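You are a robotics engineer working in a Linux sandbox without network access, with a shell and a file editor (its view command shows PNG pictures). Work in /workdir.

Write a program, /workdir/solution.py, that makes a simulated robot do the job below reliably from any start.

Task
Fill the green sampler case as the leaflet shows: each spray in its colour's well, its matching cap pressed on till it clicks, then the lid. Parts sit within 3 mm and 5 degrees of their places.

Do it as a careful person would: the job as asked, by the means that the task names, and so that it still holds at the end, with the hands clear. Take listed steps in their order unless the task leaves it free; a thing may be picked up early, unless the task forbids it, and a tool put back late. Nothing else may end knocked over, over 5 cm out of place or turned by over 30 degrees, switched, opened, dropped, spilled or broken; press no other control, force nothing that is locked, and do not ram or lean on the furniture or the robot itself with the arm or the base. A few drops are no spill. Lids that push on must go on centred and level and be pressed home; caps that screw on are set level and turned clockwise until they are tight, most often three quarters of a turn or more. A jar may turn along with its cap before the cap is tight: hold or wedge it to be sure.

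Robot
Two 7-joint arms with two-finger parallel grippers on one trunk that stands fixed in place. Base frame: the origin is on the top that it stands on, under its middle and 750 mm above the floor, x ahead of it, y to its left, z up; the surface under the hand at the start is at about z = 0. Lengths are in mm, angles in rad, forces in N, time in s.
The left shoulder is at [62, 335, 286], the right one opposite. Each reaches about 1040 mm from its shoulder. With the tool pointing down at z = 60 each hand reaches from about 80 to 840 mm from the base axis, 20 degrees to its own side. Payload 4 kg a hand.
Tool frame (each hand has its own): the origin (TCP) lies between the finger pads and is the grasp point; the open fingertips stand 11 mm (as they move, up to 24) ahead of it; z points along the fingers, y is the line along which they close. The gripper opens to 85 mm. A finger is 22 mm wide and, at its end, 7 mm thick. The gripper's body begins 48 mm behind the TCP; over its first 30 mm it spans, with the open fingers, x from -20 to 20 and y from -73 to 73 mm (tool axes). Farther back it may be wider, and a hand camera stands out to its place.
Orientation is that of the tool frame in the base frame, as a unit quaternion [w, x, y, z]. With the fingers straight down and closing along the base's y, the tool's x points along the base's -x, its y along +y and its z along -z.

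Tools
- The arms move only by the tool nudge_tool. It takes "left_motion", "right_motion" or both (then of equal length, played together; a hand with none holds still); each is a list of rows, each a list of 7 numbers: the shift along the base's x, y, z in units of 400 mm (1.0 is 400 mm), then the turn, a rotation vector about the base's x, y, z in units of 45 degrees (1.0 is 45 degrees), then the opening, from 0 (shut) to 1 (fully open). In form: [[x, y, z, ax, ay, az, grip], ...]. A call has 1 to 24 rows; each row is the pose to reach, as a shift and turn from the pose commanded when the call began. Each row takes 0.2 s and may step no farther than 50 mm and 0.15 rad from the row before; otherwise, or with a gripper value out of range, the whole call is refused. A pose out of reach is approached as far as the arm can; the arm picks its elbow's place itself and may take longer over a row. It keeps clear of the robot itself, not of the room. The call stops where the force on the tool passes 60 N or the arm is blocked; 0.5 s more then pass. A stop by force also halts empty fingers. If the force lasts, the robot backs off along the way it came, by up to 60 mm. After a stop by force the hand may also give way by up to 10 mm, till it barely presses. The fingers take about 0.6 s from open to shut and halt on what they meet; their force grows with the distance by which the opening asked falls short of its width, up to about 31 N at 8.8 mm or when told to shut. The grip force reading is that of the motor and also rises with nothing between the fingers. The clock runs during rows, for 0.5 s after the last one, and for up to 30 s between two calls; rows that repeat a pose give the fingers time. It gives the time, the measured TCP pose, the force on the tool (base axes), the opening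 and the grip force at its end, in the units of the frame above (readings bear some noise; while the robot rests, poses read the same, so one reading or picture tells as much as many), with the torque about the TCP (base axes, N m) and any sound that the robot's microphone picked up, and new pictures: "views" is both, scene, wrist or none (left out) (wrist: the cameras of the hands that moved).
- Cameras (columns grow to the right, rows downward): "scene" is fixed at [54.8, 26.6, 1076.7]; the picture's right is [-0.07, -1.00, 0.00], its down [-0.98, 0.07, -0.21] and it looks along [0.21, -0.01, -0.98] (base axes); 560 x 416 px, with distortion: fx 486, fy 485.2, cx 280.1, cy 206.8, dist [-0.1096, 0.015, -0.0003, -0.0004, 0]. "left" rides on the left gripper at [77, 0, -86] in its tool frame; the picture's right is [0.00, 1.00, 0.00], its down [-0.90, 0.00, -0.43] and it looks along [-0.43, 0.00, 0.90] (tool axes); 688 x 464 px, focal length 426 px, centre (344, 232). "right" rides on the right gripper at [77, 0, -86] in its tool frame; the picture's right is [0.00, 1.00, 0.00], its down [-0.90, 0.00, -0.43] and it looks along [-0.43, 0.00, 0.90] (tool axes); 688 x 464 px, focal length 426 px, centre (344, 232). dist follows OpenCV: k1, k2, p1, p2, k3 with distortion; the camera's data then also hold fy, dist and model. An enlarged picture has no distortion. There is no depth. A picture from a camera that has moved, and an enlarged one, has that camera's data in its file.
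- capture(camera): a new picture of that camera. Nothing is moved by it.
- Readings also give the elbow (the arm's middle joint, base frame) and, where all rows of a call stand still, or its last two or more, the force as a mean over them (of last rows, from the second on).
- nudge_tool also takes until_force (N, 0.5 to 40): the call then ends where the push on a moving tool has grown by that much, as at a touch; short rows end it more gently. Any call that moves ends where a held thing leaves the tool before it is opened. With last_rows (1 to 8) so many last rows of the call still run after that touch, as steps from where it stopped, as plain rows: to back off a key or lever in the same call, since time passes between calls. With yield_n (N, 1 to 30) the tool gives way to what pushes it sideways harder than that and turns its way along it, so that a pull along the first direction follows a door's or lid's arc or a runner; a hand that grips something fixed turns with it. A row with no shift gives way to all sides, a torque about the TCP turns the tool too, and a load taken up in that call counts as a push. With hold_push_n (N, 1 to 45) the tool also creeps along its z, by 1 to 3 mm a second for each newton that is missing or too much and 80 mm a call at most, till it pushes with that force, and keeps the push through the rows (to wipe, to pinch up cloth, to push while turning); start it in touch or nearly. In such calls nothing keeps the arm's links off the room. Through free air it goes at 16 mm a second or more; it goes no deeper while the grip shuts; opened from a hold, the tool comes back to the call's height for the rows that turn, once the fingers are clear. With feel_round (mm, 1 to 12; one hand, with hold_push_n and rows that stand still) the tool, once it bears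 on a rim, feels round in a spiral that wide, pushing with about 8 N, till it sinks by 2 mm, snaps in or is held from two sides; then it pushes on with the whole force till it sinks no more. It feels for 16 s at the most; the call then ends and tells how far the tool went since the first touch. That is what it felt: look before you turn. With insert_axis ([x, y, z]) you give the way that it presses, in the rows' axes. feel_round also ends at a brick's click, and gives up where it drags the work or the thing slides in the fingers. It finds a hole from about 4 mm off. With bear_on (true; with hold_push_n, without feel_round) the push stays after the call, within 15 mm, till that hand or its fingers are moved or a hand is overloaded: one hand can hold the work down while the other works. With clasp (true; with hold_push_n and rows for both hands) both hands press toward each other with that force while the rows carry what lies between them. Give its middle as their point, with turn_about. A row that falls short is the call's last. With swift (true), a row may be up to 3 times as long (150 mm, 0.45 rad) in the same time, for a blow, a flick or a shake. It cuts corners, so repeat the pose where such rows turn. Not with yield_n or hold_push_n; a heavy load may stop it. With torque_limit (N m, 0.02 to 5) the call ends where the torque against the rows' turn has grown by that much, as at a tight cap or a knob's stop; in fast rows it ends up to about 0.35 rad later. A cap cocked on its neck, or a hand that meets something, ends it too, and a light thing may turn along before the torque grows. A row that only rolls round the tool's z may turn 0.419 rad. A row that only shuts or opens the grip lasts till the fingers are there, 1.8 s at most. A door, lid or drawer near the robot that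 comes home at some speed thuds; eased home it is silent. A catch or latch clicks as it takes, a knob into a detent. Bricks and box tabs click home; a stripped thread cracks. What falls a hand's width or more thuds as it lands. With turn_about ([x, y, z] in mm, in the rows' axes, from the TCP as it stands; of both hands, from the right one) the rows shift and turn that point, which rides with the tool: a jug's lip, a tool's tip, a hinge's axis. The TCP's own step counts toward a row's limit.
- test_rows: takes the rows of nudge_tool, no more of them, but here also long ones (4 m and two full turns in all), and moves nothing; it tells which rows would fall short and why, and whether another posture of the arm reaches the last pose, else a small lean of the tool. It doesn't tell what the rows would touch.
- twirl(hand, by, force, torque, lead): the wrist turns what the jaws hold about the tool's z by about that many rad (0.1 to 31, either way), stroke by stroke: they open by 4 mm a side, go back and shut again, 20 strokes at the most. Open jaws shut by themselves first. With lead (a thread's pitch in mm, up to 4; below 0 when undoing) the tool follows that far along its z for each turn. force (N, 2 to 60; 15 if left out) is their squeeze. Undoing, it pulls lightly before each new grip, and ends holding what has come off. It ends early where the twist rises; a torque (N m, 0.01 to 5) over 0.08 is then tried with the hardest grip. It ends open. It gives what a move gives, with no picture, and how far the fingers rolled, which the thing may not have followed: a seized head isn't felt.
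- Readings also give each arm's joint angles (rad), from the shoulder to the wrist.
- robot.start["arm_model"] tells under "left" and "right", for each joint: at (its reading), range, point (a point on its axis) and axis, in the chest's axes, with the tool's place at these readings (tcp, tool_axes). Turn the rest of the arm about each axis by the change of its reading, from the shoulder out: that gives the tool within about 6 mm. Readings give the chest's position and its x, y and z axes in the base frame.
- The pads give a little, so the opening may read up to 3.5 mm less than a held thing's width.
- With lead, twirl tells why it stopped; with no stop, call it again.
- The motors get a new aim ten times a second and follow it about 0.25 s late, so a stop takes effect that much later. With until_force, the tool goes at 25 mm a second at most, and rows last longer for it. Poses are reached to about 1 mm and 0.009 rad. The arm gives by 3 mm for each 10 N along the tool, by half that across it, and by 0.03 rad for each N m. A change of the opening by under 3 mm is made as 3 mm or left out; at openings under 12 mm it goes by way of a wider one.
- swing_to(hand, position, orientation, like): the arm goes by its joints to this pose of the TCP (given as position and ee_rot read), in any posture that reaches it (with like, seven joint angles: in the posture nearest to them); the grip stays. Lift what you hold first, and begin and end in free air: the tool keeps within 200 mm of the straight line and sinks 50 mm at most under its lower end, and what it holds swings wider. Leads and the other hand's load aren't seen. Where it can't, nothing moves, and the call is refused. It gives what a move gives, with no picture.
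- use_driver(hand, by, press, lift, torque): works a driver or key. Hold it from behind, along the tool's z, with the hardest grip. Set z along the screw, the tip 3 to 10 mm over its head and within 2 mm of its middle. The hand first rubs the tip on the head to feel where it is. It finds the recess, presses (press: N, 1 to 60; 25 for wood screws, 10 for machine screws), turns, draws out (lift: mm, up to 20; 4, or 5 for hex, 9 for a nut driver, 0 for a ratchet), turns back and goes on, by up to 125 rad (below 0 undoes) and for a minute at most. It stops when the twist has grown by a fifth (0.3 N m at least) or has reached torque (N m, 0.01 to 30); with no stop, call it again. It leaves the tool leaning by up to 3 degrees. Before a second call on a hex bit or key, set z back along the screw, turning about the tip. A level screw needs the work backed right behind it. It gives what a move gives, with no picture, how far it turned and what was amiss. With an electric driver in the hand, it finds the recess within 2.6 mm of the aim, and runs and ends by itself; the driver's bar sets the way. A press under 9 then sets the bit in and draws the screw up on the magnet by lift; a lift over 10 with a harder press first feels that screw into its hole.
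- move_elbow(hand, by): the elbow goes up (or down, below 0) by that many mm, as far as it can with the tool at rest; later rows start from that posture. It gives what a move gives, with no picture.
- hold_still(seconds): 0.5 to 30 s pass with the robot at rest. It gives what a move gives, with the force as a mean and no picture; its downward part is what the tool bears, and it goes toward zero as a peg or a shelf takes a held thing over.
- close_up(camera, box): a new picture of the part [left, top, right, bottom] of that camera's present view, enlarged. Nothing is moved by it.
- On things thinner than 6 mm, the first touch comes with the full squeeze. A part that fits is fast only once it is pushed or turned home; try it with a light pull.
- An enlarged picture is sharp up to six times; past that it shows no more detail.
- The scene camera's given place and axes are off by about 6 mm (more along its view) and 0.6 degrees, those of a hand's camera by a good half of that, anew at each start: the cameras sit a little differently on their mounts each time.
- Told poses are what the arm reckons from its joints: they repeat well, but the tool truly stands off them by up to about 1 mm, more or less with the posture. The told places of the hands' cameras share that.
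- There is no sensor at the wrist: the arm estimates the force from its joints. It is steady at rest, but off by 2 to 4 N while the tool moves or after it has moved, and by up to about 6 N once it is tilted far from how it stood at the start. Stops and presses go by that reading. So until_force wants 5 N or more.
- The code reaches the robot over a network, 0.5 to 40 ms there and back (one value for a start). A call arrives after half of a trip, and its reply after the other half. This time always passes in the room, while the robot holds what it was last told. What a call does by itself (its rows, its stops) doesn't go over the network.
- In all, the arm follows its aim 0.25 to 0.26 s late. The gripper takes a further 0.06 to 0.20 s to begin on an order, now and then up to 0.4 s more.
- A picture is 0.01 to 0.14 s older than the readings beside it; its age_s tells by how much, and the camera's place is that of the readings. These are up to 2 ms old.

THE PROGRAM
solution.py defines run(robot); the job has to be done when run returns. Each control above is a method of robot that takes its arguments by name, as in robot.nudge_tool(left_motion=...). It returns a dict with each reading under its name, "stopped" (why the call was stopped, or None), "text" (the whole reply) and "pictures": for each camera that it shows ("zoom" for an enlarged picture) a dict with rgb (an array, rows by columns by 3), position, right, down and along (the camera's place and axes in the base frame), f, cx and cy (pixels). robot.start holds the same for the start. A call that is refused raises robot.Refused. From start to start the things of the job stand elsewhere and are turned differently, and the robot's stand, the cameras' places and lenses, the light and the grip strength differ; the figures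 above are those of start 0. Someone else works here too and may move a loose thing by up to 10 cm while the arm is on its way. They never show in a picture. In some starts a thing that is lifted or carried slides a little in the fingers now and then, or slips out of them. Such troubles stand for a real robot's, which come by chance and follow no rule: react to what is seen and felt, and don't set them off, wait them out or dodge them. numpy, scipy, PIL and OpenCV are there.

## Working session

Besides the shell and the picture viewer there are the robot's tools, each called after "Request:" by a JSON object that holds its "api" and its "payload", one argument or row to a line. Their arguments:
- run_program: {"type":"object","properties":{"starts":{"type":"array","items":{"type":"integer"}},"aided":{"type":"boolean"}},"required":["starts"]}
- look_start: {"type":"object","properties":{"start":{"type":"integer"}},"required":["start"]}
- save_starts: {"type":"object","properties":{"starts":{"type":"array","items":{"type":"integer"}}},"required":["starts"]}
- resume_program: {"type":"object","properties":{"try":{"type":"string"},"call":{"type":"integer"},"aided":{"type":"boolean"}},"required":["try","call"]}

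Start 0 reads:
time: 0.0
left_position: [525.2, 418.5, 292.2]
left_ee_rot: [0.0, -0.001, 1.0, 0.0]
left_force: [0.0, 0.0, 0.0]
left_ft_torque: [0.0, 0.0, 0.0]
left_finger_gap: 85.3
left_finger_force: 0.1
left_joint angles: [0.415, 0.534, 1.016, 1.412, -0.452, 1.44, -2.548]
left_elbow: [263.9, 249.1, 644.9]
right_position: [440.1, -132.3, 299.8]
right_ee_rot: [0.001, 0.001, 1.0, 0.0]
right_force: [0.0, 0.0, 0.0]
right_ft_torque: [0.0, 0.0, 0.0]
right_finger_gap: 85.3
right_finger_force: 0.0
right_joint angles: [0.002, 0.375, -0.682, 1.508, 0.239, 1.342, 2.435]
right_elbow: [211.0, -335.9, 678.9]
chest position: [0.1, 0.1, 285.9]
chest axes: [[1.0, 0.0004, 0.0], [-0.0004, 1.0, 0.0], [0.0, 0.0, 1.0]]
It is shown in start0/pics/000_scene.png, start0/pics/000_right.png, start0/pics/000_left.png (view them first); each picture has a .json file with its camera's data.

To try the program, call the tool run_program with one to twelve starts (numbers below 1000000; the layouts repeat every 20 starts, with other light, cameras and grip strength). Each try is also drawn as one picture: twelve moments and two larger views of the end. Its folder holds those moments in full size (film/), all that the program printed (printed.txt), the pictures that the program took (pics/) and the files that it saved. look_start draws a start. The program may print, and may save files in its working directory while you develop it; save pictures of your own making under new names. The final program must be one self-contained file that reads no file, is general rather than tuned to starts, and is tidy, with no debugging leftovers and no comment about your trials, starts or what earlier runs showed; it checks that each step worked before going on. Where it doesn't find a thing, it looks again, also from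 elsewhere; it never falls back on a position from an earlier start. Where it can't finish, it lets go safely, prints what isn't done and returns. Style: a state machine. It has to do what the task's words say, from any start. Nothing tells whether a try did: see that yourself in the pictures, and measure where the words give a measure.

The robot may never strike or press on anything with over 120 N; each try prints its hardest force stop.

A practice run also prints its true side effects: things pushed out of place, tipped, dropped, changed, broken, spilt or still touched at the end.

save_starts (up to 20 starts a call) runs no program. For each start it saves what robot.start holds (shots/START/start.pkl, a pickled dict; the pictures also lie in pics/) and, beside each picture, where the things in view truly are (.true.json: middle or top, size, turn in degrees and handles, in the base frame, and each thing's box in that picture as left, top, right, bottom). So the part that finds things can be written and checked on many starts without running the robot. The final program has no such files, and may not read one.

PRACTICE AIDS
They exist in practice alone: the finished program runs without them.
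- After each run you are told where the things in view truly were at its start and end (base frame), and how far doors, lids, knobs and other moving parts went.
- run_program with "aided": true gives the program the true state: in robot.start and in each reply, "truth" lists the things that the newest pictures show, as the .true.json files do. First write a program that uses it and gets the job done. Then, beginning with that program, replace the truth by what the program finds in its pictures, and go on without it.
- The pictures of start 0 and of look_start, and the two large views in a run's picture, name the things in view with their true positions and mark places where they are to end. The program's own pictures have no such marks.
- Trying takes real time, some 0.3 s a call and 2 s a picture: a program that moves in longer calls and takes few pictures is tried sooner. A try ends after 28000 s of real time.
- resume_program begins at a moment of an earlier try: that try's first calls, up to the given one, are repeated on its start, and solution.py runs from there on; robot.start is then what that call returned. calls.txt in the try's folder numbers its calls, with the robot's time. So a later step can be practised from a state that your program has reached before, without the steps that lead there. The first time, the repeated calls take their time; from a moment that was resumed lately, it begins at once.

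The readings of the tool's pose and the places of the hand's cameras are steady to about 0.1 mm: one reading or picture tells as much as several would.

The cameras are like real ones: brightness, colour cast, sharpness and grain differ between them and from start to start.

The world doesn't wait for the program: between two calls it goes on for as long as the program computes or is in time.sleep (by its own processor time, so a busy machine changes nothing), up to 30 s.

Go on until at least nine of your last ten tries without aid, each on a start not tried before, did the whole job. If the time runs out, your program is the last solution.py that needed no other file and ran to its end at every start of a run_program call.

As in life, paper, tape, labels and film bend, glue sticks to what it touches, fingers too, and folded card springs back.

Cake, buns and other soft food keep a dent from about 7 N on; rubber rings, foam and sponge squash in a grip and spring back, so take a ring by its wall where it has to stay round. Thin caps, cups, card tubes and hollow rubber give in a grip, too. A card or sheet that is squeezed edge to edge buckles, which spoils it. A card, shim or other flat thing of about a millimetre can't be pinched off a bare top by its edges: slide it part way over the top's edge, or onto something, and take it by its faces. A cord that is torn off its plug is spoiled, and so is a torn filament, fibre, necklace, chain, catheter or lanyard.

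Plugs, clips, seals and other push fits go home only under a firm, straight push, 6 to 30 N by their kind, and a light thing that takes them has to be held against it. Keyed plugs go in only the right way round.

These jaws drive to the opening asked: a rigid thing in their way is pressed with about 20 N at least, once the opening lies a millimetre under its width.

```bash
cd /workdir; ls -laR . | head -50; cat start0/pics/*.json; nproc; python3 -V
```

```text
.:
total 16
drwxr-xr-x  4 agent agent 4096 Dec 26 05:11 .
drwxr-xr-x 22 root  root  4096 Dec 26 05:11 ..
drwxr-xr-x  2 agent agent 4096 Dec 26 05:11 pics
drwxr-xr-x  3 agent agent 4096 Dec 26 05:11 start0

./pics:
total 8
drwxr-xr-x 2 agent agent 4096 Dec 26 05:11 .
drwxr-xr-x 4 agent agent 4096 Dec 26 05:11 ..

./start0:
total 12
drwxr-xr-x 3 agent agent 4096 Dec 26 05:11 .
drwxr-xr-x 4 agent agent 4096 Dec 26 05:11 ..
drwxr-xr-x 2 agent agent 4096 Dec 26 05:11 pics

./start0/pics:
total 1212
drwxr-xr-x 2 agent agent   4096 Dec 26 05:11 .
drwxr-xr-x 3 agent agent   4096 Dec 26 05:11 ..
-rw-r--r-- 1 agent agent    191 Jan  1  1970 000_left.json
-rw-r--r-- 1 agent agent 455458 Jan  1  1970 000_left.png
-rw-r--r-- 1 agent agent    194 Jan  1  1970 000_right.json
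-rw-r--r-- 1 agent agent 412837 Jan  1  1970 000_right.png
-rw-r--r-- 1 agent agent    273 Jan  1  1970 000_scene.json
-rw-r--r-- 1 agent agent 346829 Jan  1  1970 000_scene.png
{"position": [448.2, 418.9, 378.1], "right": [-0.0023, 1.0, 0.0003], "down": [0.9029, 0.002, 0.4297], "along": [0.4297, 0.0014, -0.9029], "f": 426.2, "cx": 344.0, "cy": 232.0, "age_s": 0.047}{"position": [363.1, -132.1, 385.3], "right": [-0.0001, 1.0, 0.0005], "down": [0.9024, -0.0002, 0.4309], "along": [0.4309, 0.0005, -0.9024], "f": 426.2, "cx": 344.0, "cy": 232.0, "age_s": 0.045}{"position": [54.8, 26.6, 1076.7], "right": [-0.0692, -0.9976, 0.0], "down": [-0.9756, 0.0677, -0.2087], "along": [0.2082, -0.0145, -0.978], "f": 486.0, "cx": 280.1, "cy": 206.8, "fy": 485.2, "dist": [-0.1096, 0.015, -0.0003, -0.0004, 0], "model": "radial", "age_s": 0.095}2
Python 3.13.15
```

View /workdir/start0/pics/000_scene.png

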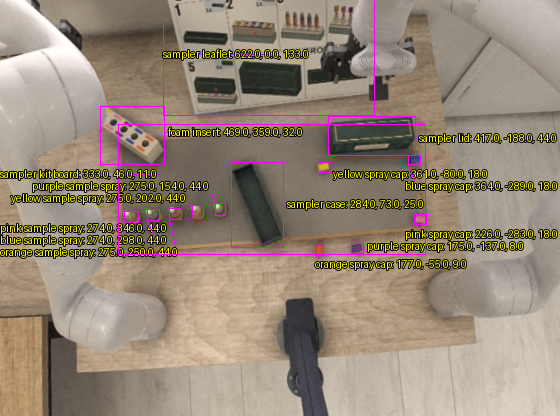

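View /workdir/start0/pics/000_right.png

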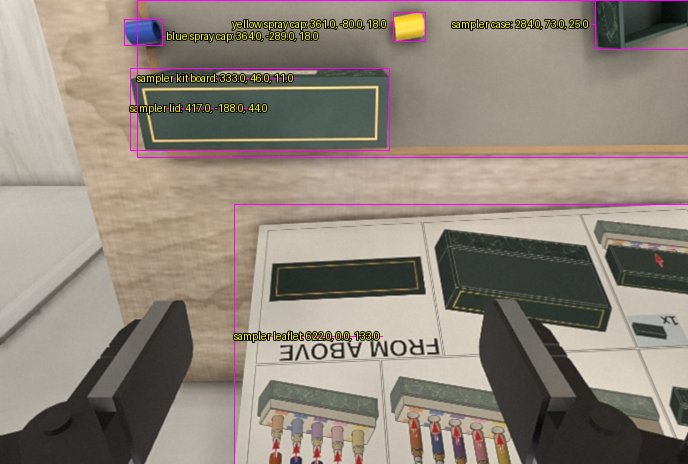

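View /workdir/start0/pics/000_left.png

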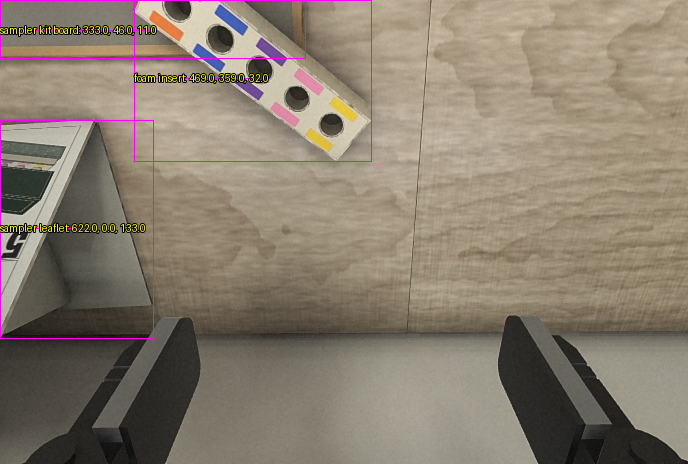

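Request:
{"api": "save_starts", "payload": {
  "starts": [0,1,2,3,4,5,6,7,8,9,10,11,12,13,14,15,16,17,18,19]
}}

```text
shots/0: start.pkl, pics/000_scene.true.json, pics/000_right.true.json, pics/000_left.true.json
shots/1: start.pkl, pics/000_scene.true.json, pics/000_right.true.json, pics/000_left.true.json
shots/2: start.pkl, pics/000_scene.true.json, pics/000_right.true.json, pics/000_left.true.json
shots/3: start.pkl, pics/000_scene.true.json, pics/000_right.true.json, pics/000_left.true.json
shots/4: start.pkl, pics/000_scene.true.json, pics/000_right.true.json, pics/000_left.true.json
shots/5: start.pkl, pics/000_scene.true.json, pics/000_right.true.json, pics/000_left.true.json
shots/6: start.pkl, pics/000_scene.true.json, pics/000_right.true.json, pics/000_left.true.json
shots/7: start.pkl, pics/000_scene.true.json, pics/000_right.true.json, pics/000_left.true.json
shots/8: start.pkl, pics/000_scene.true.json, pics/000_right.true.json, pics/000_left.true.json
shots/9: start.pkl, pics/000_scene.true.json, pics/000_right.true.json, pics/000_left.true.json
shots/10: start.pkl, pics/000_scene.true.json, pics/000_right.true.json, pics/000_left.true.json
shots/11: start.pkl, pics/000_scene.true.json, pics/000_right.true.json, pics/000_left.true.json
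shots/12: start.pkl, pics/000_scene.true.json, pics/000_right.true.json, pics/000_left.true.json
shots/13: start.pkl, pics/000_scene.true.json, pics/000_right.true.json, pics/000_left.true.json
shots/14: start.pkl, pics/000_scene.true.json, pics/000_right.true.json, pics/000_left.true.json
shots/15: start.pkl, pics/000_scene.true.json, pics/000_right.true.json, pics/000_left.true.json
shots/16: start.pkl, pics/000_scene.true.json, pics/000_right.true.json, pics/000_left.true.json
shots/17: start.pkl, pics/000_scene.true.json, pics/000_right.true.json, pics/000_left.true.json
shots/18: start.pkl, pics/000_scene.true.json, pics/000_right.true.json, pics/000_left.true.json
shots/19: start.pkl, pics/000_scene.true.json, pics/000_right.true.json, pics/000_left.true.json
```

```bash
cd /workdir; ls -R shots/0; cat shots/0/pics/000_scene.true.json; echo; python3 -c "
import pickle
d=pickle.load(open('shots/0/start.pkl','rb'))
for k,v in d.items():
    if k=='pictures':
        for c,p in v.items(): print(c,{a:(b if a!='rgb' else b.shape) for a,b in p.items()})
    else: print(k,v)
"; pip list 2>/dev/null
```

```text
shots/0:
pics
start.pkl

shots/0/pics:
000_left.json
000_left.png
000_left.true.json
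000_right.json
000_right.png
000_right.true.json
000_scene.json
000_scene.png
000_scene.true.json
{"time_s": 0.0, "things": [{"name": "sampler case", "centre": [284.0, 73.0, 25.0], "size": [178.0, 50.0, 32.0], "yaw": -162.0, "tilt": 0, "foot_top_z": [9.0, 41.0], "box": [231, 162, 283, 247]}, {"name": "foam insert", "centre": [469.0, 359.0, 32.0], "size": [171.0, 43.0, 46.0], "yaw": -129.0, "tilt": 7, "foot_top_z": [0.0, 63.0], "box": [100, 106, 164, 164]}, {"name": "sampler lid", "centre": [417.0, -188.0, 44.0], "size": [178.0, 50.0, 70.0], "yaw": -90.0, "tilt": 0, "foot_top_z": [9.0, 79.0], "box": [328, 116, 415, 155]}, {"name": "yellow sample spray", "centre": [275.0, 202.0, 44.0], "size": [16.0, 16.0, 70.0], "yaw": -90.0, "tilt": 0, "foot_top_z": [9.0, 79.0], "box": [192, 205, 203, 217]}, {"name": "pink sample spray", "centre": [274.0, 346.0, 44.0], "size": [16.0, 16.0, 70.0], "yaw": -90.0, "tilt": 0, "foot_top_z": [9.0, 79.0], "box": [124, 211, 138, 222]}, {"name": "purple sample spray", "centre": [275.0, 154.0, 44.0], "size": [16.0, 16.0, 70.0], "yaw": -90.0, "tilt": 0, "foot_top_z": [9.0, 79.0], "box": [215, 203, 225, 215]}, {"name": "blue sample spray", "centre": [274.0, 298.0, 44.0], "size": [16.0, 16.0, 70.0], "yaw": -90.0, "tilt": 0, "foot_top_z": [9.0, 79.0], "box": [147, 209, 159, 220]}, {"name": "orange sample spray", "centre": [275.0, 250.0, 44.0], "size": [16.0, 16.0, 70.0], "yaw": -90.0, "tilt": 0, "foot_top_z": [9.0, 79.0], "box": [169, 208, 181, 219]}, {"name": "yellow spray cap", "centre": [361.0, -80.0, 18.0], "size": [17.0, 17.0, 22.0], "yaw": -169.0, "tilt": 90, "foot_top_z": [9.0, 26.0], "box": [317, 162, 329, 172]}, {"name": "pink spray cap", "centre": [226.0, -283.0, 18.0], "size": [17.0, 17.0, 22.0], "yaw": 167.0, "tilt": 90, "foot_top_z": [9.0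, 26.0], "box": [414, 214, 426, 224]}, {"name": "purple spray cap", "centre": [175.0, -137.0, 8.0], "size": [17.0, 17.0, 22.0], "yaw": -166.0, "tilt": 90, "foot_top_z": [-2.0, 19.0], "box": [351, 243, 363, 253]}, {"name": "blue spray cap", "centre": [364.0, -289.0, 18.0], "size": [17.0, 17.0, 22.0], "yaw": -174.0, "tilt": 90, "foot_top_z": [9.0, 26.0], "box": [408, 155, 420, 164]}, {"name": "orange spray cap", "centre": [177.0, -55.0, 9.0], "size": [17.0, 17.0, 22.0], "yaw": 172.0, "tilt": 90, "foot_top_z": [0.0, 17.0], "box": [315, 245, 323, 255]}, {"name": "sampler leaflet", "centre": [622.0, 0.0, 133.0], "size": [420.0, 193.0, 265.0], "yaw": -87.0, "tilt": 0, "foot_top_z": [0.0, 265.0], "box": [163, -11, 374, 115]}, {"name": "sampler kit board", "centre": [333.0, 46.0, 11.0], "size": [680.0, 265.0, 21.0], "yaw": -90.0, "tilt": 0, "foot_top_z": [0.0, 21.0], "box": [118, 124, 425, 254]}]}
stopped None
text time: 0.0
left_position: [525.2, 418.5, 292.2]
left_ee_rot: [0.0, -0.001, 1.0, 0.0]
left_force: [0.0, 0.0, 0.0]
left_ft_torque: [0.0, 0.0, 0.0]
left_finger_gap: 85.3
left_finger_force: 0.1
left_joint angles: [0.415, 0.534, 1.016, 1.412, -0.452, 1.44, -2.548]
left_elbow: [263.9, 249.1, 644.9]
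right_position: [440.1, -132.3, 299.8]
right_ee_rot: [0.001, 0.001, 1.0, 0.0]
right_force: [0.0, 0.0, 0.0]
right_ft_torque: [0.0, 0.0, 0.0]
right_finger_gap: 85.3
right_finger_force: 0.0
right_joint angles: [0.002, 0.375, -0.682, 1.508, 0.239, 1.342, 2.435]
right_elbow: [211.0, -335.9, 678.9]
chest position: [0.1, 0.1, 285.9]
chest axes: [[1.0, 0.0004, 0.0], [-0.0004, 1.0, 0.0], [0.0, 0.0, 1.0]]
time 0.0
left_position [525.2, 418.5, 292.2]
left_ee_rot [0.0, -0.001, 1.0, 0.0]
left_force [0.0, 0.0, 0.0]
left_ft_torque [0.0, 0.0, 0.0]
left_finger_gap 85.3
left_finger_force 0.1
left_joint angles [0.415, 0.534, 1.016, 1.412, -0.452, 1.44, -2.548]
left_elbow [263.9, 249.1, 644.9]
right_position [440.1, -132.3, 299.8]
right_ee_rot [0.001, 0.001, 1.0, 0.0]
right_force [0.0, 0.0, 0.0]
right_ft_torque [0.0, 0.0, 0.0]
right_finger_gap 85.3
right_finger_force 0.0
right_joint angles [0.002, 0.375, -0.682, 1.508, 0.239, 1.342, 2.435]
right_elbow [211.0, -335.9, 678.9]
chest position [0.1, 0.1, 285.9]
chest axes [[1.0, 0.0004, 0.0], [-0.0004, 1.0, 0.0], [0.0, 0.0, 1.0]]
scene {'position': array([  54.8,   26.6, 1076.7]), 'right': array([-0.0692, -0.9976,  0.    ]), 'down': array([-0.9756,  0.0677, -0.2087]), 'along': array([ 0.2082, -0.0145, -0.978 ]), 'f': 486.0, 'cx': 280.1, 'cy': 206.8, 'fy': 485.2, 'dist': array([-0.1096,  0.015 , -0.0003, -0.0004,  0.    ]), 'model': 'radial', 'age_s': 0.095, 'rgb': (416, 560, 3)}
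right {'position': array([ 363.1, -132.1,  385.3]), 'right': array([-1.e-04,  1.e+00,  5.e-04]), 'down': array([ 9.024e-01, -2.000e-04,  4.309e-01]), 'along': array([ 4.309e-01,  5.000e-04, -9.024e-01]), 'f': 426.2, 'cx': 344.0, 'cy': 232.0, 'age_s': 0.045, 'rgb': (464, 688, 3)}
left {'position': array([448.2, 418.9, 378.1]), 'right': array([-2.3e-03,  1.0e+00,  3.0e-04]), 'down': array([0.9029, 0.002 , 0.4297]), 'along': array([ 0.4297,  0.0014, -0.9029]), 'f': 426.2, 'cx': 344.0, 'cy': 232.0, 'age_s': 0.047, 'rgb': (464, 688, 3)}
arm_model {'left': {'at': [0.41626, 0.53425, 1.01631, 1.41267, -0.45134, 1.44077, -2.5487], 'range': [[-3.05433, 3.05433], [-2.19911, 2.19911], [-3.05433, 3.05433], [0.03491, 2.53073], [-3.05433, 3.05433], [-2.04204, 2.04204], [-3.05433, 3.05433]], 'point': [[60.0, 330.0, -128.3], [62.2, 334.9, 0.0], [162.7, 297.4, 181.1], [263.6, 249.2, 359.4], [437.9, 359.8, 329.7], [525.1, 418.4, 316.0], [525.2, 418.3, 148.5]], 'axis': [[0.0, 0.0, -1.0], [0.4043, 0.9146, 0.0], [0.4657, -0.2059, 0.8606], [-0.4563, 0.7774, 0.4329], [0.8221, 0.5545, -0.1293], [-0.5592, 0.8291, 0.0004], [0.0002, 0.0005, -1.0]], 'slides': [False, False, False, False, False, False, False], 'tcp': [525.2, 418.4, 6.5], 'tool_axes': [[-1.0, -0.0005, -0.0002], [-0.0005, 1.0, 0.0005], [0.0002, 0.0005, -1.0]]}, 'right': {'at': [0.00244, 0.37507, -0.6826, 1.50849, 0.23981, 1.34163, 2.43473], 'range': [[-3.05433, 3.05433], [-2.19911, 2.19911], [-3.05433, 3.05433], [0.03491, 2.53073], [-3.05433, 3.05433], [-2.04204, 2.04204], [-3.05433, 3.05433]], 'point': [[60.0, -330.0, -128.3], [60.0, -335.4, 0.0], [137.1, -341.6, 195.8], [210.4, -336.4, 393.0], [361.3, -199.9, 347.4], [439.8, -132.9, 323.5], [439.9, -132.6, 156.1]], 'axis': [[0.0, 0.0, 1.0], [-0.0025, 1.0, 0.0], [-0.3664, -0.0009, -0.9305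], [-0.5888, 0.7745, 0.2311], [-0.7419, -0.6314, 0.2258], [-0.6482, 0.7615, -0.0004], [-0.0014, -0.0006, 1.0]], 'slides': [False, False, False, False, False, False, False], 'tcp': [440.1, -132.5, 14.0], 'tool_axes': [[-1.0, 0.0017, -0.0014], [0.0017, 1.0, 0.0006], [0.0014, 0.0006, -1.0]]}}
```

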